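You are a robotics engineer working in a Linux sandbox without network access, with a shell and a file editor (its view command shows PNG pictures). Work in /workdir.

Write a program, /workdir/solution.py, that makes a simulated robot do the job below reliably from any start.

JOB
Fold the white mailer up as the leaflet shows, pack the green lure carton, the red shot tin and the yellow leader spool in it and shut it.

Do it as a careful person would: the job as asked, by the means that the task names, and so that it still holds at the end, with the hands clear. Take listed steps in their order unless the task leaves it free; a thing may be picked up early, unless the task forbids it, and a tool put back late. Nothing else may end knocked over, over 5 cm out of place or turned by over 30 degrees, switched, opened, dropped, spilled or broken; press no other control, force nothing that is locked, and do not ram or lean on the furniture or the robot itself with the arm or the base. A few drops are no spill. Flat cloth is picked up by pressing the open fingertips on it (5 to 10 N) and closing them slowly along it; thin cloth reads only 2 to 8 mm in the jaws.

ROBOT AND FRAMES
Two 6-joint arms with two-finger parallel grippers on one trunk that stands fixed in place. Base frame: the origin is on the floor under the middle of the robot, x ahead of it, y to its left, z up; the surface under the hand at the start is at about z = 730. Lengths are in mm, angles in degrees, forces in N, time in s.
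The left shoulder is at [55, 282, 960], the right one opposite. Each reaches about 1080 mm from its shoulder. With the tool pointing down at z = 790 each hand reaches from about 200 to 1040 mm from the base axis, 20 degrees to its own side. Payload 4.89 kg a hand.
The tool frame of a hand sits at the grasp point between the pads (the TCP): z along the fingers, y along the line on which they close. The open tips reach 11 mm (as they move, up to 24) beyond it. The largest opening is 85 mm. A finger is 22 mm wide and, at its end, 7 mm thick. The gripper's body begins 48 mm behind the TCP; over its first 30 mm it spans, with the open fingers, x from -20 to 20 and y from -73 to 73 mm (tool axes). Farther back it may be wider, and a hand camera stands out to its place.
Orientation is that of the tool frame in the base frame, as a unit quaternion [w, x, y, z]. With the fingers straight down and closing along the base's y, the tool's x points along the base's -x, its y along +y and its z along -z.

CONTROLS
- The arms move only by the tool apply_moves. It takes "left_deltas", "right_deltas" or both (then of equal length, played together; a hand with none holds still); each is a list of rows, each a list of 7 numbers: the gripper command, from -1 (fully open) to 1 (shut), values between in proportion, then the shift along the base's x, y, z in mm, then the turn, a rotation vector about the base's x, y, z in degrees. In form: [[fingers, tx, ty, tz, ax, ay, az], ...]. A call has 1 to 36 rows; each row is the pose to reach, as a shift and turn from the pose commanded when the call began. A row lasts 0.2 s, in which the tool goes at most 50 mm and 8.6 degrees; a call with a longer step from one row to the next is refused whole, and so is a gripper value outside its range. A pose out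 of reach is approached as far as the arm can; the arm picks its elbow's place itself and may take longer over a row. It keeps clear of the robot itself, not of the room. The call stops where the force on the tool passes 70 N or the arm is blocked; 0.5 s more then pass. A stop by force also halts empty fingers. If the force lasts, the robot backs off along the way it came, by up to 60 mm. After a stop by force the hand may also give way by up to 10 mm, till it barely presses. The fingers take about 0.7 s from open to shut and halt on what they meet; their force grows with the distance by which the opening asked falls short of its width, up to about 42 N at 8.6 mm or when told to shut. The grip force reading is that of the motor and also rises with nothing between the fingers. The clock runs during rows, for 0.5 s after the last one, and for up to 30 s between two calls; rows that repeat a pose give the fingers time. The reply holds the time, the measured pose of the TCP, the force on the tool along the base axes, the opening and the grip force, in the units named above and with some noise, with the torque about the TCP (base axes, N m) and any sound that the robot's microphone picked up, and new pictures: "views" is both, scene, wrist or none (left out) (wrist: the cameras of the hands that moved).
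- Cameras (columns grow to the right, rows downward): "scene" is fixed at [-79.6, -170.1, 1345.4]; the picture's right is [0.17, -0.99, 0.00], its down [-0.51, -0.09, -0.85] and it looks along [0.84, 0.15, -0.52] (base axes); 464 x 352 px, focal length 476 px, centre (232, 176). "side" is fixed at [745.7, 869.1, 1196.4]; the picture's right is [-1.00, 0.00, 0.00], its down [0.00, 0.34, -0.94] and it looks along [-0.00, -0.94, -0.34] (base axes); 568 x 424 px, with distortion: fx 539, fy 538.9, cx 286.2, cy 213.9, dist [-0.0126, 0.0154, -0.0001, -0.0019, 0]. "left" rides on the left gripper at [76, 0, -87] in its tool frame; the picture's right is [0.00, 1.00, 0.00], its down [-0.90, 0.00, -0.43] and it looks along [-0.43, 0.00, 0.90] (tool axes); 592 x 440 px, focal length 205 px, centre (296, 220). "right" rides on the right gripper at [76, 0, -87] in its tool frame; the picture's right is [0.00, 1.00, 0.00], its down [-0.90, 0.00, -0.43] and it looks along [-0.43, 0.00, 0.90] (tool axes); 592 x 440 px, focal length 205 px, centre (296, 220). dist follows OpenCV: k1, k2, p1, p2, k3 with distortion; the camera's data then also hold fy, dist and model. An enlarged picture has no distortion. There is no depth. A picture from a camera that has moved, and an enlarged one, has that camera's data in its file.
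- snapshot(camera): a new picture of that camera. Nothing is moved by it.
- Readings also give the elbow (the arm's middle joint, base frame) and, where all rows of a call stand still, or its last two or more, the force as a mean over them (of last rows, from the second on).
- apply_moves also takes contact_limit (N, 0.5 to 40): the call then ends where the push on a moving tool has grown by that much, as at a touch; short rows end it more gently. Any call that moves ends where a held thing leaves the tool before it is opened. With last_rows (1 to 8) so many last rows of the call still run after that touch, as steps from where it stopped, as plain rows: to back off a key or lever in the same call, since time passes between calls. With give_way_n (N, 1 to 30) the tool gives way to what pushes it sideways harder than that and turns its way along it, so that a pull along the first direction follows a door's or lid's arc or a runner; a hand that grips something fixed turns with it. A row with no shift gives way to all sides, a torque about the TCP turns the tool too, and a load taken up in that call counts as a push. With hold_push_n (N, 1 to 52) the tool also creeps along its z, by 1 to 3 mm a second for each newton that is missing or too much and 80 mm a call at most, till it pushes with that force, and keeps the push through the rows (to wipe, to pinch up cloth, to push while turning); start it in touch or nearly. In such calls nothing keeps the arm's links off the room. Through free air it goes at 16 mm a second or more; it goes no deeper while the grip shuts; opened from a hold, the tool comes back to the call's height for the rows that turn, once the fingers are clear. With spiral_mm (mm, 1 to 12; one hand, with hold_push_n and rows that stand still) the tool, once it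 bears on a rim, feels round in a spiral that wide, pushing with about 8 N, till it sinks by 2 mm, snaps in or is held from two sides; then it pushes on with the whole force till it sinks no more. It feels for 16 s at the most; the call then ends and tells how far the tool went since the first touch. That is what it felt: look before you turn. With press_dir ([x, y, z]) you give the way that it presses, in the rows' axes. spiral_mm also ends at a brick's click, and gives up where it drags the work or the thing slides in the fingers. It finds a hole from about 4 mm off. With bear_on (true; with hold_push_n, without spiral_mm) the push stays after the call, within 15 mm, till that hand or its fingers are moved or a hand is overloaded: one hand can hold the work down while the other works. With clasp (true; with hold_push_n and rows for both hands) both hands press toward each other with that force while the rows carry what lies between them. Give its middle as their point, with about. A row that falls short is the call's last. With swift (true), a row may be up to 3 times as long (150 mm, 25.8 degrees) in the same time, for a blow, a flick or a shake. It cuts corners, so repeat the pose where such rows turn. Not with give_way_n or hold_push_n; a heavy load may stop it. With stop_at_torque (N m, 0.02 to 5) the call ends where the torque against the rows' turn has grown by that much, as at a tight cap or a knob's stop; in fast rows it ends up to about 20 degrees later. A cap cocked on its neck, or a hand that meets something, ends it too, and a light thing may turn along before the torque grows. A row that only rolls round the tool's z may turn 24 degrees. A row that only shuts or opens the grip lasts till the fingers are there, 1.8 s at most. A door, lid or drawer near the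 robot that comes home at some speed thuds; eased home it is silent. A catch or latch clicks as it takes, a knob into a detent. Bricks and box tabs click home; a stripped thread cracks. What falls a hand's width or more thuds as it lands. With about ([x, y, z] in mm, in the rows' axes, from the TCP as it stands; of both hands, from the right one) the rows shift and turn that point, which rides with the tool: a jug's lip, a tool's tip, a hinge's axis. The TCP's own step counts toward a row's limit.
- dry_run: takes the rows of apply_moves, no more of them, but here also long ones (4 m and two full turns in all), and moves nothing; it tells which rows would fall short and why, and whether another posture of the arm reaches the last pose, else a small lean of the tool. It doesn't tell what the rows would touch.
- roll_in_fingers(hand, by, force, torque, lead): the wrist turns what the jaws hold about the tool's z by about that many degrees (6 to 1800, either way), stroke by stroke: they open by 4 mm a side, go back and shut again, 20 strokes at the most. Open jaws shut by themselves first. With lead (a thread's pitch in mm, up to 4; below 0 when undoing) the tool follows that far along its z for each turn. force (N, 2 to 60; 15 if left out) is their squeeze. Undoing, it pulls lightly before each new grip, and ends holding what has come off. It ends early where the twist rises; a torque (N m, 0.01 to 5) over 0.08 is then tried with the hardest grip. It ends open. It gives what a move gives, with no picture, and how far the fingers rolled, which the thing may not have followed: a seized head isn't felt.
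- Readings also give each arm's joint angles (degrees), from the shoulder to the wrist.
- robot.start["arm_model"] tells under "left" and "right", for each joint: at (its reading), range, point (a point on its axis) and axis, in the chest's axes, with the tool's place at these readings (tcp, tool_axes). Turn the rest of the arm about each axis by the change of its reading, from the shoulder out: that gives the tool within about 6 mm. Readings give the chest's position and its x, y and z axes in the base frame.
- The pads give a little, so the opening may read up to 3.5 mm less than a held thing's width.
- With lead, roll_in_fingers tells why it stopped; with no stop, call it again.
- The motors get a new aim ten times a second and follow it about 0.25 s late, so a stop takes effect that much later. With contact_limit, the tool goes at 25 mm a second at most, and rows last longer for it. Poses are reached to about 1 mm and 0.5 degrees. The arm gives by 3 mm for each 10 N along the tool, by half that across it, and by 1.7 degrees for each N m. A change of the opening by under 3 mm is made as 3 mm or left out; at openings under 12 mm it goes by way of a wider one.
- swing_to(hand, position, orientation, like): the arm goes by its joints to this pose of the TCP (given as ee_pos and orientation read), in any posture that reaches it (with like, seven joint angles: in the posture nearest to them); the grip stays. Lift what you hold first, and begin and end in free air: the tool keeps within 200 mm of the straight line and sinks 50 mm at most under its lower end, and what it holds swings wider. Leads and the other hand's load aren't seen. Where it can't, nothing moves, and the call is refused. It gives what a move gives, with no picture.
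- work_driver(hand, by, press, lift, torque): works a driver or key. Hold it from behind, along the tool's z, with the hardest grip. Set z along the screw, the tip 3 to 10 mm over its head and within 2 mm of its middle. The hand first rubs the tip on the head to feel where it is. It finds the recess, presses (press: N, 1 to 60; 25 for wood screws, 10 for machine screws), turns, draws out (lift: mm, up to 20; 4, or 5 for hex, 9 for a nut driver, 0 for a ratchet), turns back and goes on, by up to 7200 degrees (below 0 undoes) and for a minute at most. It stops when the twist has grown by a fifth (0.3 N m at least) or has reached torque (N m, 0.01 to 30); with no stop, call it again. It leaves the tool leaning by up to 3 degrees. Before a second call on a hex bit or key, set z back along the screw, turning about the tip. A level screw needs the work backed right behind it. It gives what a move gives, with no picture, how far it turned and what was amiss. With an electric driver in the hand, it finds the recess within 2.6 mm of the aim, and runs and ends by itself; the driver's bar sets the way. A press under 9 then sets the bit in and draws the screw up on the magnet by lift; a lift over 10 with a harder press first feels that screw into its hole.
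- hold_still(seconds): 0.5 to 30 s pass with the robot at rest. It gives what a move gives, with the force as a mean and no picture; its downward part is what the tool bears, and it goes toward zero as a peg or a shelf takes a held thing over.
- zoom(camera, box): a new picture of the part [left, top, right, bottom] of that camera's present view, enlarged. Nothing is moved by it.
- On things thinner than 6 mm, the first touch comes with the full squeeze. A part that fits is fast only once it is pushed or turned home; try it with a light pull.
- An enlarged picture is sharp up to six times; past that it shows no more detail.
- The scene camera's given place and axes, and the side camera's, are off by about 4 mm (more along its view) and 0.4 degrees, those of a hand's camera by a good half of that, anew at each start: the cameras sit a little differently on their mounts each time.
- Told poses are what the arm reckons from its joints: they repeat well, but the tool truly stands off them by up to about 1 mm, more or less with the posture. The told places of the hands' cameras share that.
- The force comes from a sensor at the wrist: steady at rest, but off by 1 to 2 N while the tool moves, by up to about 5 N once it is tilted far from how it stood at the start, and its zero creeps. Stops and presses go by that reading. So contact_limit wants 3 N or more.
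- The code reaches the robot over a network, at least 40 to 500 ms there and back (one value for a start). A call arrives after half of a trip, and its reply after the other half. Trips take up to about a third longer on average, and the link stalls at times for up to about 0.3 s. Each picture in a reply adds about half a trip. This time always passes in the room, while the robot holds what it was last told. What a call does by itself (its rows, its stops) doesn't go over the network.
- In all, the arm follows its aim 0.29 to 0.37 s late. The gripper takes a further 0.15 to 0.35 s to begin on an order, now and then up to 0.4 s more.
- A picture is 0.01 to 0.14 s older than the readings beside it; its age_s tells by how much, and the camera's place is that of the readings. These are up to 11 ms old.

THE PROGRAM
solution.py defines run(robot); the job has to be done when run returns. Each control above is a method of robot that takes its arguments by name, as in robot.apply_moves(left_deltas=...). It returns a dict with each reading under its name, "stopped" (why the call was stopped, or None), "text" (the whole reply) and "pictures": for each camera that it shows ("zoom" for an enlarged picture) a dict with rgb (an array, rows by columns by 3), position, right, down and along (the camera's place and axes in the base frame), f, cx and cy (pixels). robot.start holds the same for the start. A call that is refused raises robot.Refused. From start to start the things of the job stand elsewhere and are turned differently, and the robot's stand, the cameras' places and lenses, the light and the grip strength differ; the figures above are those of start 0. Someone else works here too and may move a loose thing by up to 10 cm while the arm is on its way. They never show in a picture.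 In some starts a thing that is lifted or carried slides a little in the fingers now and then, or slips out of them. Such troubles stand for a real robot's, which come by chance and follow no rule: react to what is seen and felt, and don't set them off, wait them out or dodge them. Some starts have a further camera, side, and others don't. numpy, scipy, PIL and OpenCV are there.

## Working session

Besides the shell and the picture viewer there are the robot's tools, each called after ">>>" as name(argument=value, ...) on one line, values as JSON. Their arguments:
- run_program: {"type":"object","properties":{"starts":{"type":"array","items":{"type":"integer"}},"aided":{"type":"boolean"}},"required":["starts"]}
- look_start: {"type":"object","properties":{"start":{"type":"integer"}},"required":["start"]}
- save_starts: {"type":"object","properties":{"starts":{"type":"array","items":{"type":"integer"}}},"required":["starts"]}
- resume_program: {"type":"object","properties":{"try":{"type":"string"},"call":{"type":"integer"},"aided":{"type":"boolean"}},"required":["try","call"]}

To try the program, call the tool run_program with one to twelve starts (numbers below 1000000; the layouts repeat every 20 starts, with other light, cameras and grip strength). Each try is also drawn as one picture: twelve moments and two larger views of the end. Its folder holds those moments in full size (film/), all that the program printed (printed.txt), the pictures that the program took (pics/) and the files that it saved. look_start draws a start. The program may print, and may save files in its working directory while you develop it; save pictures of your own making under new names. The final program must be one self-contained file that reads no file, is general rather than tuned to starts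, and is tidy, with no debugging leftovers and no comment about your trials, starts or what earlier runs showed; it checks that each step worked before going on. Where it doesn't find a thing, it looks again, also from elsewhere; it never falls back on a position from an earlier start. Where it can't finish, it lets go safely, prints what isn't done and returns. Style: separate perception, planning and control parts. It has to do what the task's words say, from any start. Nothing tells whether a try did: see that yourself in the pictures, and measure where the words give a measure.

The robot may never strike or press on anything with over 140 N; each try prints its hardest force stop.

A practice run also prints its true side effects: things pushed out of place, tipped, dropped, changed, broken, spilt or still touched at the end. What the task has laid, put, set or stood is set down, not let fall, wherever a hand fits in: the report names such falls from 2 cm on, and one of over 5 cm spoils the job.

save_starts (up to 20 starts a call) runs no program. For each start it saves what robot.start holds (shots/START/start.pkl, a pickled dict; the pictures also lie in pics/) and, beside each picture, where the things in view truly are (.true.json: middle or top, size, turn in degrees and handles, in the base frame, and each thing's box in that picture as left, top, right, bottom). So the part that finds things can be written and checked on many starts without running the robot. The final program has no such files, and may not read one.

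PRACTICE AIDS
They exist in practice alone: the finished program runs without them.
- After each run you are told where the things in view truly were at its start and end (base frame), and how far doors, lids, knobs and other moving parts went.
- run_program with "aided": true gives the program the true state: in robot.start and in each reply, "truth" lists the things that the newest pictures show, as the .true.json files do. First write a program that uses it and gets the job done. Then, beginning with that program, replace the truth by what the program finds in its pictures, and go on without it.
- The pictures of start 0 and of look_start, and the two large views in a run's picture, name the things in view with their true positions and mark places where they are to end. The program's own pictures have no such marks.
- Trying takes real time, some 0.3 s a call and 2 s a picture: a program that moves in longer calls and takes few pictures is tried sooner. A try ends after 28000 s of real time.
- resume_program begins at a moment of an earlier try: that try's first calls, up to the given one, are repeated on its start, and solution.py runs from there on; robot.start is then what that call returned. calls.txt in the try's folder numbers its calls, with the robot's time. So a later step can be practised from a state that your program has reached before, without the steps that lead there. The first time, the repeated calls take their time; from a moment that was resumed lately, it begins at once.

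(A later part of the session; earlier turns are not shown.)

```bash
cd /workdir; cat tmp/common.py tmp/lay.py; cat dev/model.py; ls runs | tail -15
```

```text
import pickle, json, numpy as np, cv2
from PIL import Image
def load_pic(path):
    c=json.load(open(path.replace('.png','.json')))
    c={k:(np.array(v) if isinstance(v,list) else v) for k,v in c.items()}
    c['rgb']=np.array(Image.open(path).convert('RGB'))
    return c
def project(c,P):
    d=P-c['position']
    z=d@c['along']; x=d@c['right']/z; y=d@c['down']/z
    if 'dist' in c:
        k1,k2,p1,p2,k3=c['dist']; r2=x*x+y*y; g=1+k1*r2+k2*r2*r2+k3*r2**3
        x,y=x*g+2*p1*x*y+p2*(r2+2*x*x), y*g+p1*(r2+2*y*y)+2*p2*x*y
    u=c['cx']+c['f']*x; v=c['cy']+c.get('fy',c['f'])*y
    u=np.where(z>1,u,-1e4)
    return u,v
def frame_from_truth(things):
    loc={'white mailer':(0,0),'white mailer lid':(0,174.5),'white mailer back wall':(0,88.3),'white mailer front wall':(0,-88.3),'white mailer tuck flap':(0,257.5),'white mailer right outer wall':(125,0),'white mailer left outer wall':(-125,0),'white mailer right inner wall':(194.5,0),'white mailer left inner wall':(-194.5,0),'white mailer right wall top':(160,0),'white mailer left wall top':(-160,0)}
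    d={t['name']:t for t in things}
    A=np.array([loc[n] for n in loc if n in d]);B=np.array([d[n]['centre'][:2] for n in loc if n in d])
    a=A-A.mean(0);b=B-B.mean(0)
    th=np.arctan2((a[:,0]*b[:,1]-a[:,1]*b[:,0]).sum(),(a*b).sum())
    R=np.array([[np.cos(th),-np.sin(th)],[np.sin(th),np.cos(th)]])
    return B.mean(0)-R@A.mean(0),th
def ortho(c,o,th,x0,x1,y0,y1,z,s):
    xs=x0+(np.arange(int((x1-x0)*s))+.5)/s; ys=y1-(np.arange(int((y1-y0)*s))+.5)/s
    X,Y=np.meshgrid(xs,ys)
    P=np.stack([o[0]+X*np.cos(th)-Y*np.sin(th),o[1]+X*np.sin(th)+Y*np.cos(th),np.full_like(X,z)],-1)
    u,v=project(c,P)
    return cv2.remap(c['rgb'],(u-.5).astype(np.float32),(v-.5).astype(np.float32),cv2.INTER_LINEAR)
def all_truth(i):
    d={}
    for cam in ('scene','right','left','side'):
        try:
            for t in json.load(open(f'/workdir/shots/{i}/pics/000_{cam}.true.json'))['things']: d[t['name']]=t
        except Exception as e: pass
    return list(d.values())
import sys; sys.path.insert(0,'tmp'); from common import *
import pickle
np.set_printoptions(precision=0,suppress=True,linewidth=200)
for i in range(20):
    T=all_truth(i); o,th=frame_from_truth(T); R=np.array([[np.cos(th),-np.sin(th)],[np.sin(th),np.cos(th)]])
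    L=lambda p:R.T@(np.array(p[:2])-o); d={t['name']:t for t in T}
    st=pickle.load(open(f'shots/{i}/start.pkl','rb')); c=st['chest position']
    lb,rb=L([60,420]),L([60,-420]); lf=d.get('leaflet')
    it=lambda n:(np.r_[L(d[n]['centre']),(d[n]['yaw']-np.degrees(th)+90)%180-90] if n in d else None)
    print(i,o,round(np.degrees(th)),'L',lb,round(np.hypot(*lb)),'R',rb,round(np.hypot(*rb)),'leaf',it('leaflet'),'C',it('green lure carton'),'T',it('red shot tin'),'S',L(d['yellow leader spool']['centre']),'side' in st['pictures'])
def card_panels():
    HY,HX=56.4,93.2
    arc=lambda cx,cy,r,a0,a1,n=5:[(cx+r*np.cos(a),cy+r*np.sin(a)) for a in np.radians(np.linspace(a0,a1,n))]
    P={'floor':(None,None,None,[(-HX,-HY),(HX,-HY),(HX,HY),(-HX,HY)]),
       'front':('floor',(0,-HY),(0,-1),[(90,-HY),(-90,-HY),(-90,-119.4)]+arc(0,-119.4,10.5,180,0)+[(90,-119.4)]),
       'back':('floor',(0,HY),(0,1),[(-90,HY),(90,HY),(90,119.4),(-90,119.4)]),
       'lid':('back',(0,119.4),(0,1),[(-82,119.4),(82,119.4),(82,229),(-82,229)]),
       'tuck':('lid',(0,229),(0,1),[(-77,229),(77,229)]+arc(55,263.5,22,0,90)+arc(-55,263.5,22,90,180))}
    for n,g in (('L',-1),('R',1)):
        m=lambda pts,e=1:[(g*x,e*y) for x,y in pts][::g*e]
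        ear=[(90,58.9),(141,58.9),(141,102.4),(117,115.4),(90,116.9)]
        P['fear'+n]=('front',(g*90,0),(g,0),m(ear,-1)); P['bear'+n]=('back',(g*90,0),(g,0),m(ear))
        P['wing'+n]=('lid',(g*82,0),(g,0),m([(82,122),(135,168),(135,204),(82,222)]))
        P['outer'+n]=('floor',(g*HX,0),(g,0),m([(HX,-57.5),(156.3,-57.5),(156.3,57.5),(HX,57.5)]))
        P['top'+n]=('outer'+n,(g*156.3,0),(g,0),m([(156.3,-55),(163,-55),(163,55),(156.3,55)]))
        P['inner'+n]=('top'+n,(g*163,0),(g,0),m([(163,-53.5),(223.5,-50.5),(223.5,50.5),(163,53.5)]))
    return P
PANELS=card_panels()
def placements(angles):
    T={}
    for n,(par,h,u,_) in PANELS.items():
        if par is None: T[n]=(np.eye(3),np.zeros(3)); continue
        R=rot(np.cross(A(*u,0),Z),angles.get(n,0)); H=A(*h,1.5); Rp,tp=T[par]
        T[n]=(Rp@R,Rp@(H-R@H)+tp)
    return T
def _samples(poly):
    poly=np.array(poly,float); lo,hi=poly.min(0),poly.max(0)
    G=np.mgrid[lo[0]:hi[0]:4,lo[1]:hi[1]:4].reshape(2,-1).T
    G=G[[cv2.pointPolygonTest(poly.astype(np.float32),(float(x),float(y)),False)>0 for x,y in G]]
    E=np.vstack([np.linspace(a,b,int(np.linalg.norm(b-a)/2)+2) for a,b in zip(poly,np.roll(poly,-1,0))])
    S=np.vstack([G.reshape(-1,2),E]); return np.c_[S,np.full(len(S),1.5)]
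SAMPLES={n:_samples(p[3]) for n,p in PANELS.items()}
def hand_dist(P,tip,R,w=0,smin=0):
    Q=(P-tip)@R; s=-Q[:,2]; x=Q[:,0]; y=abs(Q[:,1]); s0=max(TIP-reach(w),smin)
    def box(sa,sb,hx,ya,yb): 
        d=np.stack([np.maximum(sa-s,s-sb),abs(x)-hx,np.maximum(ya-y,y-yb)]); return np.linalg.norm(np.maximum(d,0),axis=0)+np.minimum(d.max(0),0)
    e=TIP-reach(w); lo=w/2 if w>4 else -99
    D=[box(s0,e+40,11,lo,w/2+6.5),box(max(e+7,s0),e+42,11,lo,w/2+13)]
    for sa in range(44,80,4): D.append(box(sa+e*.3,100,19.5,lo*(80-sa)/40 if w>4 else -99,min(np.interp(sa+2,[40,48,80],[13,30,60])+w/2,np.interp(w,[0,42,85],[60,65,73]))))
    D.append(box(72,100,19.5,-99,45)); D.append(np.maximum(np.hypot(x,y)-42,100-s)); D.append(np.linalg.norm(np.maximum(np.stack([abs(x-72)-26,y-22,abs(s-122)-24]),0),axis=0))
    return np.min(D,0)
def clear(angles,tip,R,w=0,lim=12,smin=0):
    T=placements(angles); o={}
    for n,S in SAMPLES.items():
        d=hand_dist(S@T[n][0].T+T[n][1],tip,R,w,smin).min()-1.5
        if d<lim: o[n]=round(float(d))
    return o
027_start6
028_start6
029_start6
030_start6
031_start6
032_start6
033_start6
034_start6
035_start6
036_start6
037_start6
038_start6
039_start6
040_start6
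041_start6
```

View /workdir/start0/pics/000_scene.png

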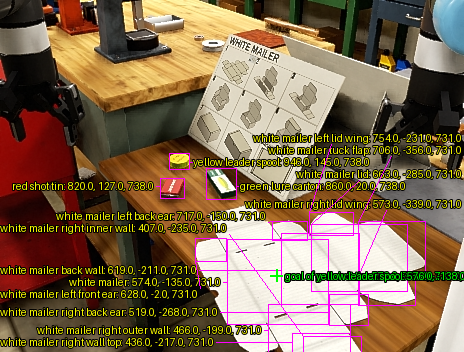

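View /workdir/start0/pics/000_left.png

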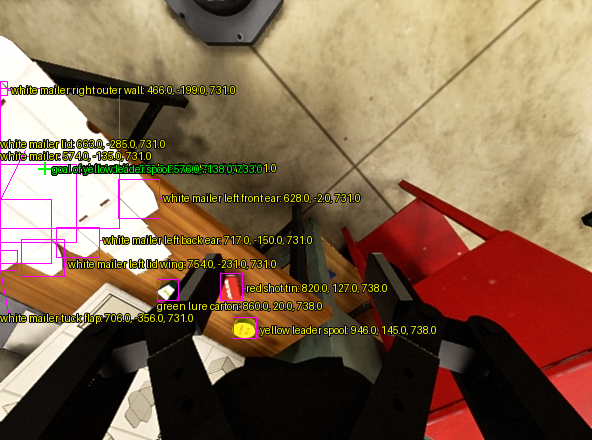

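View /workdir/tmp/leaf.jpg

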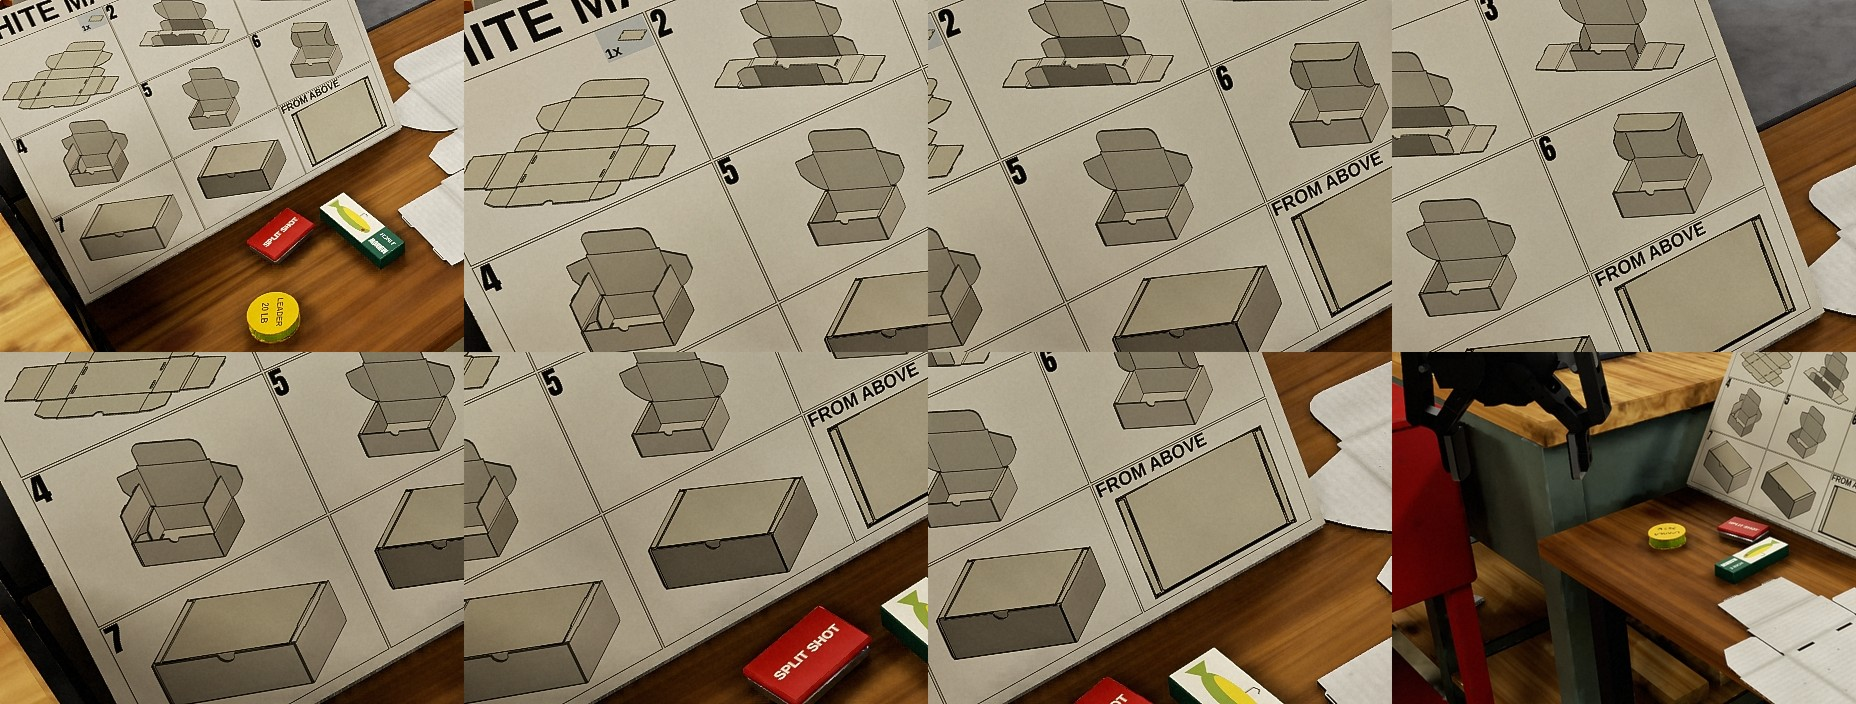

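```bash
cd /workdir && python3 tmp/lay.py; cat shots/6/pics/000_scene.true.json | python3 -c "
import json,sys
d=json.load(sys.stdin)
for t in d['things']: print({k:v for k,v in t.items() if k!='box'})
" | cut -c1-330; tail -30 runs/041_start6/printed.txt; ls runs/041_start6 runs/037_start6
```

```text
0 [ 574. -135.] -149 L [ 156. -740.] 756 R [587. -19.] 587 leaf None C [-325.   14.    1.] T [-346.  -99.  -29.] S [-463.  -49.] True
1 [ 588. -100.] -142 L [  96. -734.] 741 R [613. -72.] 617 leaf None C [-301.  -49.  -86.] T [-396.  -97.   78.] S [-534.  -99.] True
2 [ 551. -189.] -144 L [  37. -782.] 783 R [ 532. -104.] 542 leaf None C [-482.  -27.   71.] T [-358.  -76.  -30.] S [-295.   25.] True
3 [ 522. -180.] -141 L [ -12. -757.] 757 R [ 511. -100.] 521 leaf None C [-302.   45.   71.] T [-447.   15.   37.] S [-332.  -81.] True
4 [ 490. -194.] -138 L [ -87. -744.] 749 R [ 472. -117.] 486 leaf [-308.  376.    3.] C [-262.  -97.  -49.] T [-427.  -28.  -13.] S [-460. -148.] True
5 [672. -99.] -139 L [ 128. -792.] 802 R [ 674. -154.] 691 leaf None C [-277.   44.  -83.] T [-352.   88.   16.] S [-411.   -2.] True
6 [536. -49.] -147 L [ 143. -653.] 668 R [601.  51.] 604 leaf None C [-368.  -76.  -79.] T [-281. -159.   -6.] S [-188. -148.] True
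7 [ 621. -210.] -138 L [  -5. -844.] 844 R [ 557. -220.] 599 leaf None C [-328.  -71.   70.] T [-483.  -94.  -79.] S [-223. -143.] True
8 [ 605. -201.] -134 L [ -61. -824.] 826 R [ 538. -236.] 588 leaf None C [-515.  -23.  -47.] T [-366.    2.   32.] S [-316.  -84.] True
9 [ 524. -110.] -129 L [-120. -694.] 704 R [ 533. -166.] 558 leaf None C [-384.   39.  -27.] T [-536.   39.   40.] S [-329.  143.] True
10 [ 560. -176.] -148 L [ 104. -771.] 778 R [553. -61.] 556 leaf None C [-207. -137.  -56.] T [-420.  -71.  -20.] S [-395. -166.] True
11 [ 608. -209.] -155 L [ 229. -802.] 834 R [585. -42.] 587 leaf None C [-245. -131.   55.] T [-372. -208.   79.] S [-428. -125.] True
12 [ 458. -162.] -127 L [-224. -669.] 705 R [ 446. -162.] 474 leaf None C [-343.   40.  -69.] T [-284.  151.  -89.] S [-404.  165.] True
13 [610. -49.] -146 L [ 188. -698.] 723 R [663.  -5.] 663 leaf None C [-318.   57.    7.] T [-465. -100.   22.] S [-359.  -63.] True
14 [ 618. -161.] -134 L [ -24. -805.] 805 R [ 576. -216.] 615 leaf None C [-274.   -5.  -73.] T [-362.  -34.  -82.] S [-444.  -70.] True
15 [ 605. -158.] -128 L [-113. -786.] 794 R [ 544. -264.] 605 leaf None C [-321.   17.   10.] T [-460.  115.   36.] S [-446.  -27.] True
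16 [ 498. -184.] -158 L [ 177. -725.] 746 R [495.  53.] 497 leaf None C [-180. -143.   27.] T [-316. -180.   74.] S [-300.  -36.] True
17 [ 523. -174.] -132 L [-136. -740.] 753 R [ 492. -182.] 524 leaf None C [-285.  110.   77.] T [-398.   91.  -59.] S [-446.    8.] True
18 [362. 234.] -104 L [-108. -338.] 355 R [ 708. -137.] 721 leaf None C [-316. -121.  -87.] T [-390.  -23.   59.] S [-393. -144.] True
19 [ 545. -108.] -129 L [-110. -708.] 717 R [ 547. -184.] 577 leaf None C [-315.   65.  -54.] T [-473.   28.   81.] S [-398.  -48.] True
{'name': 'white mailer', 'centre': [536.0, -49.0, 731.0], 'size': [186.0, 113.0, 3.0], 'yaw': -147.0, 'tilt': 0, 'foot_top_z': [730.0, 733.0]}
{'name': 'green lure carton', 'centre': [803.0, 215.0, 738.0], 'size': [105.0, 36.0, 17.0], 'yaw': -46.0, 'tilt': 0, 'foot_top_z': [730.0, 747.0]}
{'name': 'white mailer inside', 'top': [538.0, -52.0, 733.0], 'size': [142.0, 86.0], 'yaw': -147.0}
{'name': 'red shot tin', 'centre': [685.0, 237.0, 738.0], 'size': [64.0, 44.0, 16.0], 'yaw': -153.0, 'tilt': 0, 'foot_top_z': [730.0, 746.0]}
{'name': 'yellow leader spool', 'centre': [613.0, 178.0, 738.0], 'size': [52.0, 52.0, 16.0], 'yaw': 153.0, 'tilt': 0, 'foot_top_z': [730.0, 746.0]}
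{'name': 'white mailer lid', 'centre': [631.0, -195.0, 731.0], 'moves': 'turns', 'axis': [-0.84, -0.55, 0.0], 'pivot': [601.0, -149.0, 731.0], 'now': -0.0, 'shut_open': [90.0, 0.0]}
{'name': 'white mailer right lid wing', 'centre': [543.0, -253.0, 731.0], 'handles': [[531.0, -275.0, 731.0]], 'moves': 'turns', 'axis': [-0.55, 0.84, 0.0], 'pivot': [562.0, -239.0, 731.0], 'now': 0.0, 'shut_open': [90.0, 0.0]}
{'name': 'white mailer back wall', 'centre': [584.0, -123.0, 731.0], 'moves': 'turns', 'axis': [-0.84, -0.55, 0.0], 'pivot': [567.0, -96.0, 731.0], 'now': -0.0, 'shut_open': [90.0, 0.0]}
{'name': 'white mailer right back ear', 'centre': [487.0, -184.0, 731.0], 'handles': [[469.0, -192.0, 731.0]], 'moves': 'turns', 'axis': [-0.55, 0.84, 0.0], 'pivot': [509.0, -172.0, 731.0], 'now': 0.0, 'shut_open': [90.0, 0.0]}
{'name': 'white mailer tuck flap', 'centre': [677.0, -265.0, 731.0], 'handles': [[687.0, -281.0, 731.0]], 'moves': 'turns', 'axis': [-0.84, -0.55, 0.0], 'pivot': [661.0, -241.0, 731.0], 'now': -0.0, 'shut_open': [90.0, 0.0]}
{'name': 'white mailer left lid wing', 'centre': [720.0, -138.0, 731.0], 'handles': [[745.0, -135.0, 731.0]], 'moves': 'turns', 'axis': [0.55, -0.84, 0.0], 'pivot': [699.0, -149.0, 731.0], 'now': 0.0, 'shut_open': [90.0, 0.0]}
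{'name': 'white mailer right outer wall', 'centre': [431.0, -117.0, 731.0], 'moves': 'turns', 'axis': [-0.55, 0.84, 0.0], 'pivot': [458.0, -100.0, 731.0], 'now': -0.0, 'shut_open': [90.0, 0.0]}
{'name': 'white mailer left back ear', 'centre': [680.0, -59.0, 731.0], 'handles': [[694.0, -45.0, 731.0]], 'moves': 'turns', 'axis': [0.55, -0.84, 0.0], 'pivot': [660.0, -74.0, 731.0], 'now': 0.0, 'shut_open': [90.0, 0.0]}
{'name': 'white mailer right wall top', 'centre': [402.0, -136.0, 731.0], 'moves': 'turns', 'axis': [-0.55, 0.84, 0.0], 'pivot': [405.0, -134.0, 731.0], 'now': 0.0, 'shut_open': [90.0, 0.0]}
{'name': 'white mailer right inner wall', 'centre': [374.0, -155.0, 731.0], 'handles': [[354.0, -168.0, 731.0]], 'moves': 'turns', 'axis': [-0.55, 0.84, 0.0], 'pivot': [400.0, -138.0, 731.0], 'now': 0.0, 'shut_open': [90.0, 0.0]}
{'name': 'white mailer left outer wall', 'centre': [641.0, 19.0, 731.0], 'moves': 'turns', 'axis': [0.55, -0.84, 0.0], 'pivot': [614.0, 2.0, 731.0], 'now': -0.0, 'shut_open': [90.0, 0.0]}
45 t=272.7 | l tip[ -0.1 -14.4 119.4] err[-0.1 -0.1  1.7] F[-1.3 -3.1  5.5] w32.0 | r tip[ 2.4 59.  36. ] err[0.4 0.  0. ] F[0.2 1.3 0.8] w70.5
    45 M[-0.6 -0.4  1. ] yaw-0 tilt0 BW=91 FW=90 LBE=90 LIW=89 LLW=88 Lid=41 RBE=90 RIW=93 RLW=88 RWT=87 TF=120
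24 t=276.0 | l tip[  0.  -29.9  89. ] err[ 0.  -0.8  1. ] F[-2.5 -2.9  6.8] w33.5 | r tip[ 2.4 59.1 35.9] err[ 0.4  0.1 -0.1] F[-0.1  1.6  0.7] w70.5
    24 M[-0.6 -0.4  1. ] yaw-0 tilt0 BW=91 FW=90 LBE=90 LIW=89 LLW=88 LWT=90 Lid=63 RBE=90 RIW=93 RLW=88 RWT=87 TF=118
0 t=280.1 | l tip[ -0.  -52.   59.9] err[-0.  -0.   0.6] F[-0.5 -0.2  2.2] w54.0 | r tip[ 2.5 58.9 35.9] err[ 0.5 -0.1 -0.1] F[-0.   0.5  0.9] w70.5
    0 M[-1.  -3.2  1. ] yaw-0 tilt0 BW=91 FW=89 LBE=90 LFE=90 LLW=89 LWT=90 Lid=90 RBE=90 RFE=90 RIW=93 RLW=89 RWT=87 TF=89
off t=282.5 | l tip[ -0.1 -51.5 139.3] err[-0.1  0.5 -0. ] F[-0.2 -0.2 -0.1] w53.5 | r tip[  0.7 110.1  60.1] err[0.7 0.1 0.1] F[0.7 0.6 0.8] w70.5
    off M[-1.  -3.2  1. ] yaw-0 tilt0 BW=91 FW=89 LBE=90 LLW=89 LWT=90 Lid=90 RBE=90 RFE=90 RLW=89 RWT=87 TF=89
    5s M[-1.  -3.2  1. ] yaw-0 tilt0 BW=91 FW=89 LBE=90 LLW=89 LWT=90 Lid=90 RBE=90 RFE=90 RLW=89 RWT=87 TF=89
runs/037_start6:
calls.txt
film
film.png
pics
printed.txt
sheet.jpg
solution.py
states.json

runs/041_start6:
calls.txt
film
film.png
pics
printed.txt
sheet.jpg
solution.py
states.json
```

View /workdir/tmp/orthos.png

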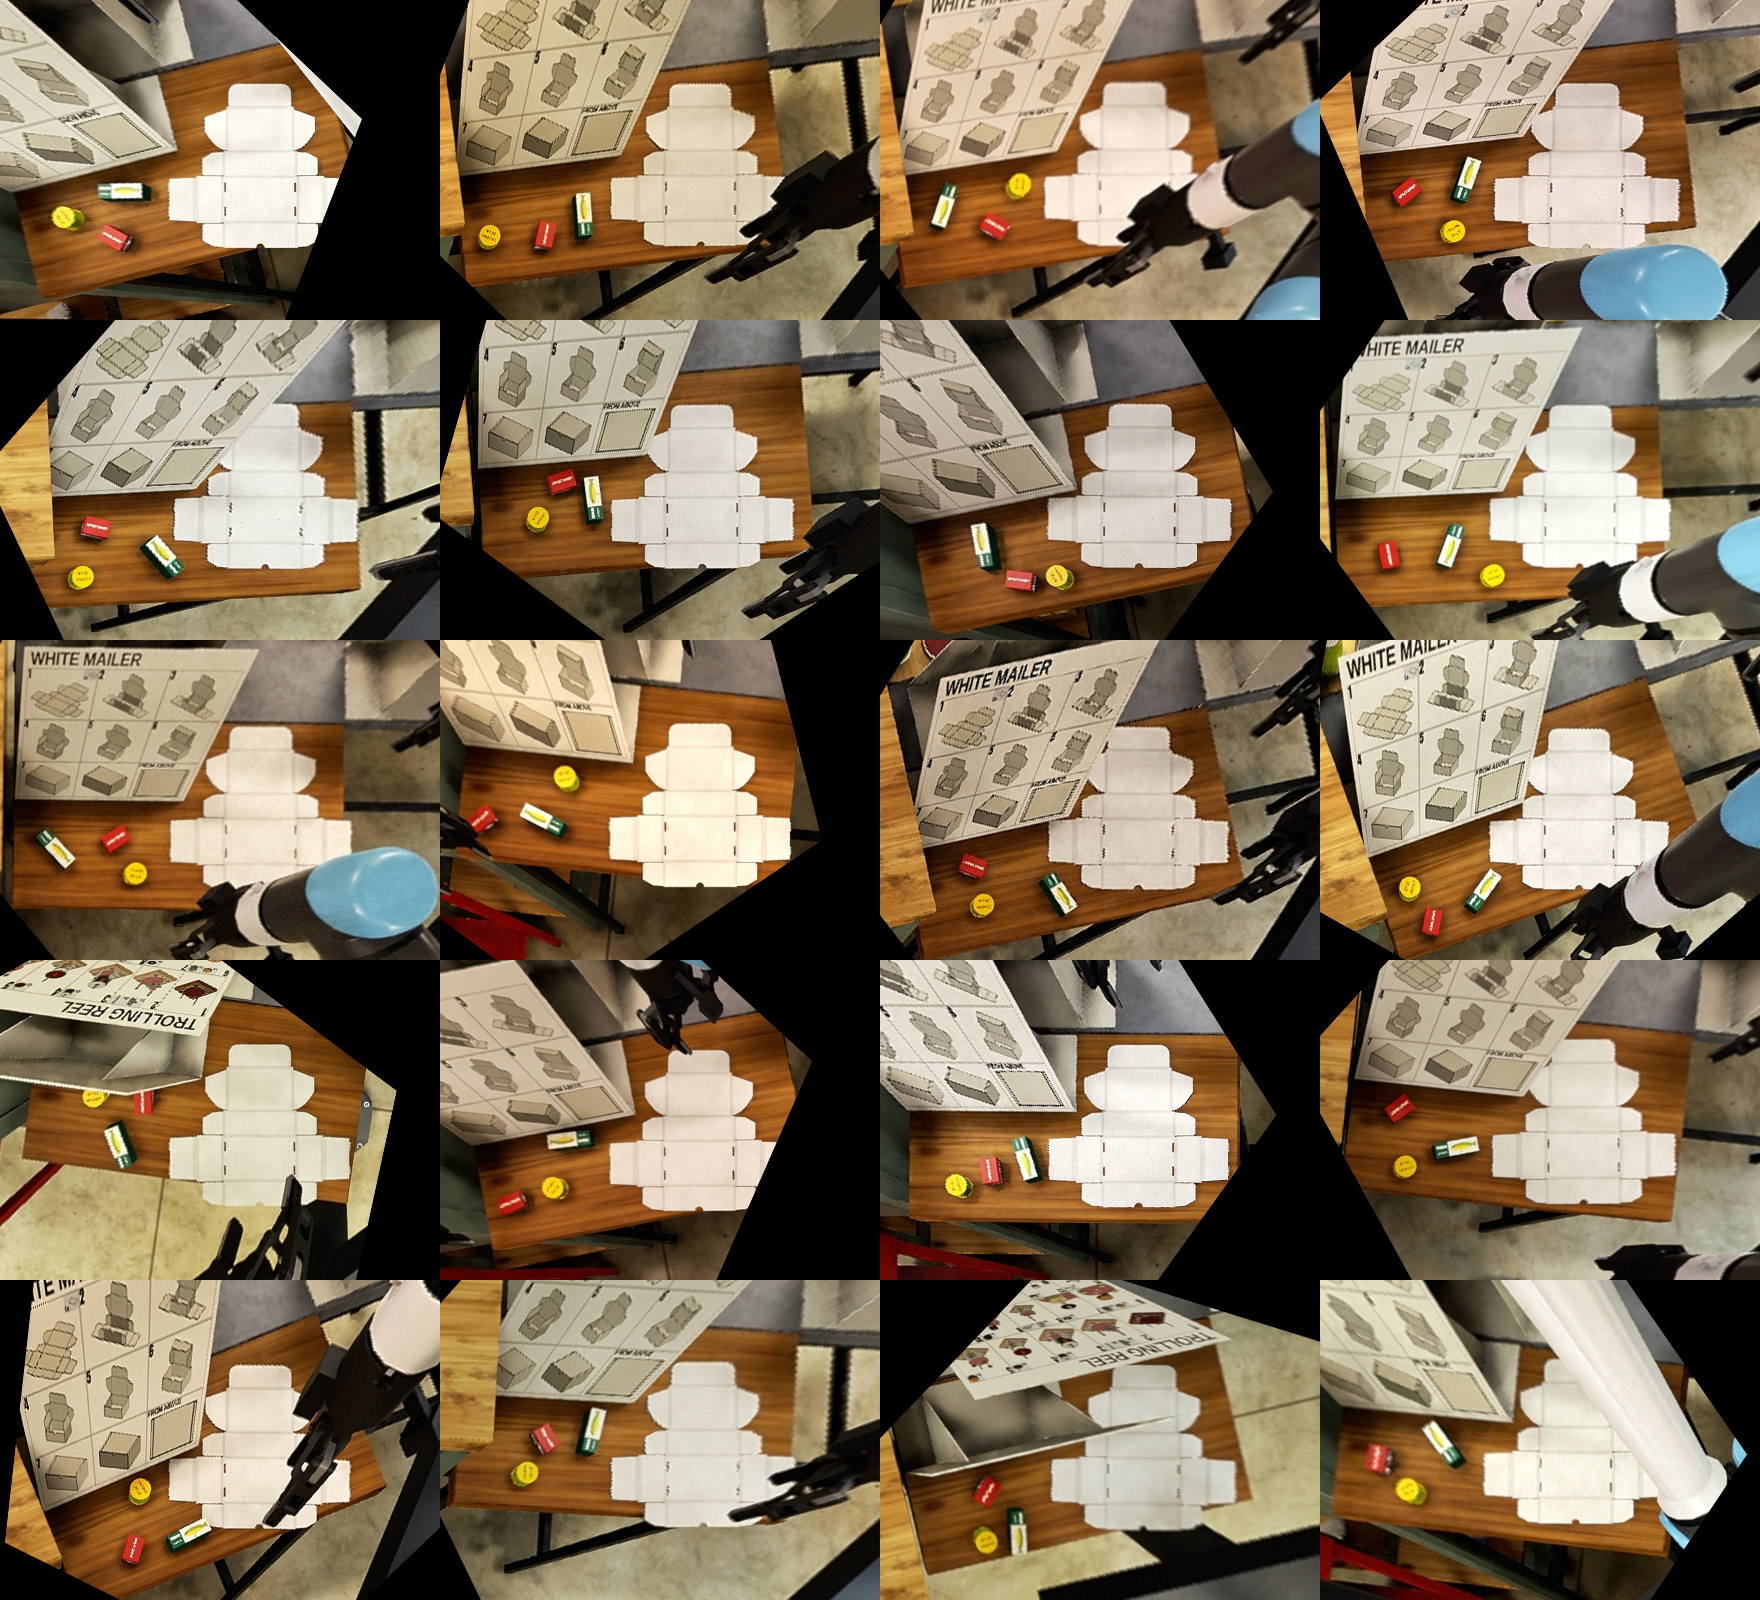

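```bash
cd /workdir && python3 -c "
import pickle,json
st=pickle.load(open('shots/6/start.pkl','rb'))
print([k for k in st])
print(json.dumps(st['arm_model'],default=str)[:2600])
print({k:(v if k!='rgb' else v.shape) for k,v in st['pictures']['left'].items()})
"; for r in 029 031 032 035 036 037 039 040; do echo "== $r"; awk '/^def main/{f=1} f' runs/${r}_start6/solution.py | grep -v '^STATE' | cut -c1-260; done
```

```text
['stopped', 'text', 'time_s', 'left_ee_pos', 'left_orientation', 'left_wrist_force', 'left_ft_torque', 'left_grip_width', 'left_gripper_force', 'left_joint angles', 'left_elbow', 'right_ee_pos', 'right_orientation', 'right_wrist_force', 'right_ft_torque', 'right_grip_width', 'right_gripper_force', 'right_joint angles', 'right_elbow', 'chest position', 'chest axes', 'pictures', 'arm_model']
{"left": {"at": [-0.82, 5.73, 0.0, 101.94, 107.69, 89.99, -0.83], "range": [[-170.0, 170.0], [-95.0, 112.0], [0.0, 0.0], [2.0, 164.0], [-66.0, 273.0], [-170.0, 170.0], [-175.0, 175.0]], "point": [[60.0, 420.0, 0.0], [62.0, 282.0, 0.0], [62.0, 282.0, 0.0], [102.6, 413.6, 422.9], [476.0, 418.9, 303.8], [477.8, 291.9, 303.8], [577.8, 293.3, 203.9]], "axis": [[0.0, 0.0, -1.0], [-0.0142, 0.9999, 0.0], [0.0, 0.0, 0.0], [-0.0142, 0.9999, 0.0], [0.0142, -0.9999, 0.0], [0.9999, 0.0142, 0.0002], [-0.0002, 0.0001, 1.0]], "slides": [false, false, false, false, false, false, false], "tcp": [577.9, 293.3, 61.8], "tool_axes": [[-1.0, 0.0002, -0.0002], [0.0002, 1.0, -0.0001], [0.0002, -0.0001, -1.0]]}, "right": {"at": [9.05, 10.78, 0.0, 98.92, 109.62, 90.0, 9.12], "range": [[-170.0, 170.0], [-95.0, 112.0], [0.0, 0.0], [2.0, 164.0], [-66.0, 273.0], [-170.0, 170.0], [-175.0, 175.0]], "point": [[60.0, -420.0, 0.0], [38.3, -283.7, 0.0], [38.3, -283.7, 0.0], [137.4, -400.6, 417.5], [501.9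, -342.5, 285.3], [481.9, -217.1, 285.3], [580.5, -201.4, 185.2]], "axis": [[0.0, 0.0, 1.0], [-0.1573, 0.9875, 0.0], [0.0, 0.0, 0.0], [-0.1573, 0.9875, 0.0], [0.1573, -0.9875, 0.0], [-0.9875, -0.1573, 0.0014], [-0.0014, -0.0002, -1.0]], "slides": [false, false, false, false, false, false, false], "tcp": [580.3, -201.4, 43.1], "tool_axes": [[-1.0, 0.0012, 0.0014], [0.0012, 1.0, -0.0002], [-0.0014, -0.0002, -1.0]]}}
{'position': array([ 502.2,  293.6, 1109.6]), 'right': array([-0.e+00,  1.e+00, -9.e-04]), 'down': array([9.020e-01, 4.000e-04, 4.318e-01]), 'along': array([ 4.318e-01, -7.000e-04, -9.020e-01]), 'f': 205.2, 'cx': 296.0, 'cy': 220.0, 'age_s': 0.048, 'rgb': (440, 592, 3)}
== 029
def main(s):
    H=A(25,HY,MID); u=Y
    W=lambda r,a,o,l:(on_face(H,u,r,a,o),lean(X,0,l))
    s.go(left=held(s,fwd=-3),ang=5); s.shot('knuckle',(0,0,70),200,('scene',)); s.go(left=held(s,fwd=0))
    s.go(right=[W(*k) for k in ((56,140,4,38),(55,120,6,44),(52,100,8,50),(46,80,14,58))]+[(A(110,110,30),lean(X,20,54)),(A(175,110,35),lean(hd(-15),30,30))],step=30); s.shot('rel',(0,0,70),200,('scene',))
    ears(s,'right',1)
    side(s,'right',1,lambda f:held(s,fwd=0),shots=False)
    s.shot('shut',(80,0,40),130)
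== 031
def main(s):
    p,R=s.pose('right')
    def show(tag):
        print([k for k in s.last if not k.startswith(('left','right','chest'))],[l for l in s.last['text'].split('\n') if 'sound' in l.lower() or 'click' in l.lower()])
        s.rep(tag,'right'); s.shot(tag,(80,0,40),100,('scene',))
    for dz in (3,6):
        s.go(right=[(p-Z*dz,R,1)]*3); show(f'dz{dz}')
    s.go(right=[(None,R,gcmd(26))]*3); show('open')
    s.go(right=[(A(90,0,80),R,gcmd(26)),(A(90,0,80),R,1),(A(90,0,80),R,1),(A(90,0,68),R,1)])
    for z in (64,60,56):
        s.go(right=[(A(90,0,z),R,1)]*3); show(f'z{z}')
    s.go(right=[(A(90,0,90),R,1)]*3); show('up')
== 032
def main(s):
    grab_side(s,'right',1)
    p,R=s.pose('left'); s.go(left=[(p,R,gcmd(30))]*3+[(p-R[:,2]*70,),(A(-130,-70,130),lean(hd(-120),-10,-5),1)])
    s.shot('free',(0,0,50),170,('scene',))
    carry(s,'right',60,0,20); s.shot('moved',(-50,0,50),220,('scene',))
    s.go(left=mirror(-1,175,70,70,-30,30,-18))
    ears(s,'left',-1)
    side(s,'left',-1,False,('lift','50','over','down','click'))
== 035
def main(s):
    h='left'; sg=-1; u=sg*X
    R=lean(-Y,0,0); z0=s.pose(h)[0][2]
    def jaw(xi,z,l=0,w=None,sq=0):
        c,s_=cs(l); w=w or (95-xi+min(37,66-z)*s_)/c
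        R=lean(-Y,-sg*l,0); return A(sg*xi,0,z)-pad_edge(R,w,-u),R,gcmd(max(w-sq,0))
    def st(t,W): s.go(**{h:W},step=12); s.rep(t,h); print('   ',s.last[h+'_gripper_force']); s.shot(t,(sg*80,0,40),100,('scene',))
    st('a',[jaw(49,z0,0,w) for w in (8,16,24,32,40,48,56,62,66,66)]+[jaw(50,56,0,66),jaw(50,55,0,60),jaw(50,54,0,53)]+[jaw(*k) for k in ((50,52,0),(51,45,3),(52,38,6),(56,32,10),(61,27,10),(61,27,10))])
    st('b',[jaw(67,25,10),jaw(72,25,10),jaw(72,25,10)])
    st('c',[jaw(77,26,9,sq=3)]*3)
    st('d',[jaw(81,27,5,sq=6)]*3)
    st('e',[(A(sg*90,0,28),R,1)]*3)
    st('f',[(None,R,gcmd(20))]*3)
    st('g',[(A(sg*90,0,80),),(None,R,1),(None,R,1),(A(sg*90,0,68),),(A(sg*90,0,61),)]+[(A(sg*90,0,55),)]*3+[(A(sg*90,0,80),)])
== 036
def main(s):
    h='left'; sg=-1; u=sg*X
    R=lean(-Y,0,0)
    def st(t,W): s.go(**{h:W},step=12); s.rep(t,h); s.shot(t,(sg*80,0,30),70,('scene',)); tabpos(s,sg)
    s.shot('e',(sg*80,0,30),70,('scene',)); tabpos(s,sg)
    st('dn4',[(A(sg*90,0,24),R,1)]*2)
    st('dn8',[(A(sg*90,0,20),R,1)]*2)
    st('dn12',[(A(sg*90,0,16),R,1)]*2)
    st('open13',[(A(sg*90,0,20),R,gcmd(13))]*3)
    st('shut',[(A(sg*90,0,20),R,1),(A(sg*90,0,18),R,1),(A(sg*90,0,16),R,1)])
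    st('open20',[(A(sg*90,0,20),R,gcmd(20))]*3)
== 037
def main(s):
    R=lean(-Y,0,0)
    s.go(left=[(A(-90,0,80),),(None,R,1),(None,R,1),(A(-90,0,68),),(A(-90,0,61),)]+[(A(-90,0,55),)]*3+[(A(-90,0,80),),(A(-90,-20,130),)],step=25)
    s.go(right=[(None,None,gcmd(24))]*3+[(A(90,0,90),),(A(190,-10,160),)])
    p,y=local(s,(803,215),-46); pack(s,p,y+180 if np.cos(np.radians(y+135))<0 else y,36,3,tag='carton')
    p,y=local(s,(685,237),-153); pack(s,p,y+180 if np.cos(np.radians(y+135))<0 else y,44,20,6,tag='tin')
    p,y=local(s,(608,182),0); pack(s,p,180,52,36,6,tag='spool')
    def st(t,P=(0,30,120),cams=('scene',),**kw):
        s.go(**kw); s.rep(t); s.shot(t,P,190,cams)
    g=gcmd(60)
    st('pinch',left=(A(-170,-40,200),lean(-Y,-20,0),1),right=[(A(170,60,260),lean(X,20,15),g),tuck_grip(1,126,r=85,g=g),tuck_grip(1,126,g=g)]+[tuck_grip(1,126)]*4,cams=('scene','side'))
    st('up',right=[tuck_grip(1,e,press=p) for e,p in ((120,2),(110,2),(100,2),(92,2),(85,2))],step=25)
    a,b=wing_path(-1,85)
    st('w0',left=a[:3],step=35)
    st('w176',left=a[3:],step=22,cams=('scene','side'))
    st('wback',left=b,step=35)
== 039
def main(s):
    def st(t,P=(0,20,110),cams=('scene',),r=190,**kw):
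        s.go(**kw); s.rep(t); s.shot(t,P,r,cams)
    g=gcmd(60)
    s.go(left=(A(-170,-40,200),lean(-Y,-20,0),1),right=[(A(170,60,260),lean(X,20,15),g),tuck_grip(1,126,r=85,g=g),tuck_grip(1,126,g=g)]+[tuck_grip(1,126)]*4)
    a,b=wing_path(-1,85)
    s.go(right=[tuck_grip(1,e,press=p) for e,p in ((120,2),(110,3),(100,3),(92,3),(85,3))],step=25)
    s.go(left=a+b,step=28)
    g=gcmd(40)
    s.go(right=[tuck_grip(1,78,press=3)],left=[(A(-150,-30,230),lean(-X,-20,-12),g),tuck_grip(-1,78,r=80,g=g)],step=40)
    st('both',left=[tuck_grip(-1,78,g=g)]+[tuck_grip(-1,78)]*3+[tuck_grip(-1,78,press=3)])
    a,b=wing_path(1,78)
    s.go(right=[tuck_grip(1,78,g=g)]*3+[tuck_grip(1,78,r=80,g=g),(A(170,20,230),a[0][1],1)]+a[:3],step=40)
    st('w176',right=a[3:],step=22)
    Rb=lean(Y,0,40); gb=gcmd(70)
    st('wback',right=b+[(A(190,40,190),lean(X,10,0),gb),(A(150,150,90),Rb),(A(0,150,70),)],step=40)
    st('twist',left=[tuck_grip(-1,e,t,press=3) for e,t in ((80,12),(84,30),(90,48),(97,66),(104,84),(110,102))],step=20,cams=('scene','side'))
    st('rel',left=[tuck_grip(-1,e,t,press=2) for e,t in ((102,84),(98,66),(98,56))]+[tuck_grip(-1,98,56,g=gcmd(30))]*3+[tuck_grip(-1,98,56,r=80,g=gcmd(30))],step=25,cams=('scene','side'))
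== 040
def main(s):
    def st(t,P=(0,20,110),cams=('scene',),r=190,**kw):
        s.go(**kw); s.rep(t); s.shot(t,P,r,cams)
    a,b=wing_path(-1,85)
    s.go(left=a+a[-1:]*2+b,step=28)
    g=gcmd(40)
    s.go(right=[tuck_grip(1,78,press=3)],left=[(A(-150,-30,230),lean(-X,-20,-12),g),tuck_grip(-1,78,r=80,g=g)],step=40)
    s.go(left=[tuck_grip(-1,78,g=g)]+[tuck_grip(-1,78)]*3+[tuck_grip(-1,78,press=3)])
    a,b=wing_path(1,78)
    s.go(right=[tuck_grip(1,78,g=g)]*3+[tuck_grip(1,78,r=80,g=g),(A(170,20,230),a[0][1],1)]+a[:3],step=40)
    s.go(right=a[3:]+a[-1:]*2+b,step=25)
    Rb=lean(Y,0,42); gb=gcmd(70)
    st('stop',right=[(A(190,40,190),lean(X,10,0),gb),(A(150,130,80),Rb),(A(0,110,60),),(A(0,64,36),)],step=40,cams=('side',))
    st('twist',left=[tuck_grip(-1,e,t,press=2) for e,t in ((80,12),(84,30),(90,48),(97,66),(104,84),(110,103),(110,103),(110,103))],step=20,cams=('scene','side'))
    st('rel',left=[tuck_grip(-1,e,t,press=0) for e,t in ((100,92),(85,76),(70,62),(58,52),(58,52),(70,56),(80,56))]+[tuck_grip(-1,80,56,g=gcmd(30))]*3+[tuck_grip(-1,80,56,r=80,g=gcmd(30))],step=25,cams=('side',))
    p,R,g=astride(80,56)
    st('on',left=[(A(-40,-70,250),R,g),(p+Z*30,),(p,)],cams=('side',))
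    st('45',left=[astride(*k) for k in ((74,75),(65,92),(55,104),(45,110))],step=12,cams=('scene','side'))
    st('24',left=[astride(*k) for k in ((35,113),(24,111))],step=12,cams=('side',),P=(0,0,70),r=150)
    st('0',left=[lid_push(22,20,48),lid_push(16,10,54),lid_push(8,5,54),lid_push(0,0,54),lid_push(-2,0,54),lid_push(-2,0,54)],step=10,cams=('side',),P=(0,0,70),r=150)
    st('off',left=[(s.pose('left')[0]+Z*80,)],right=[(A(0,110,60),)],cams=('scene','side'),P=(0,0,70),r=150)
```

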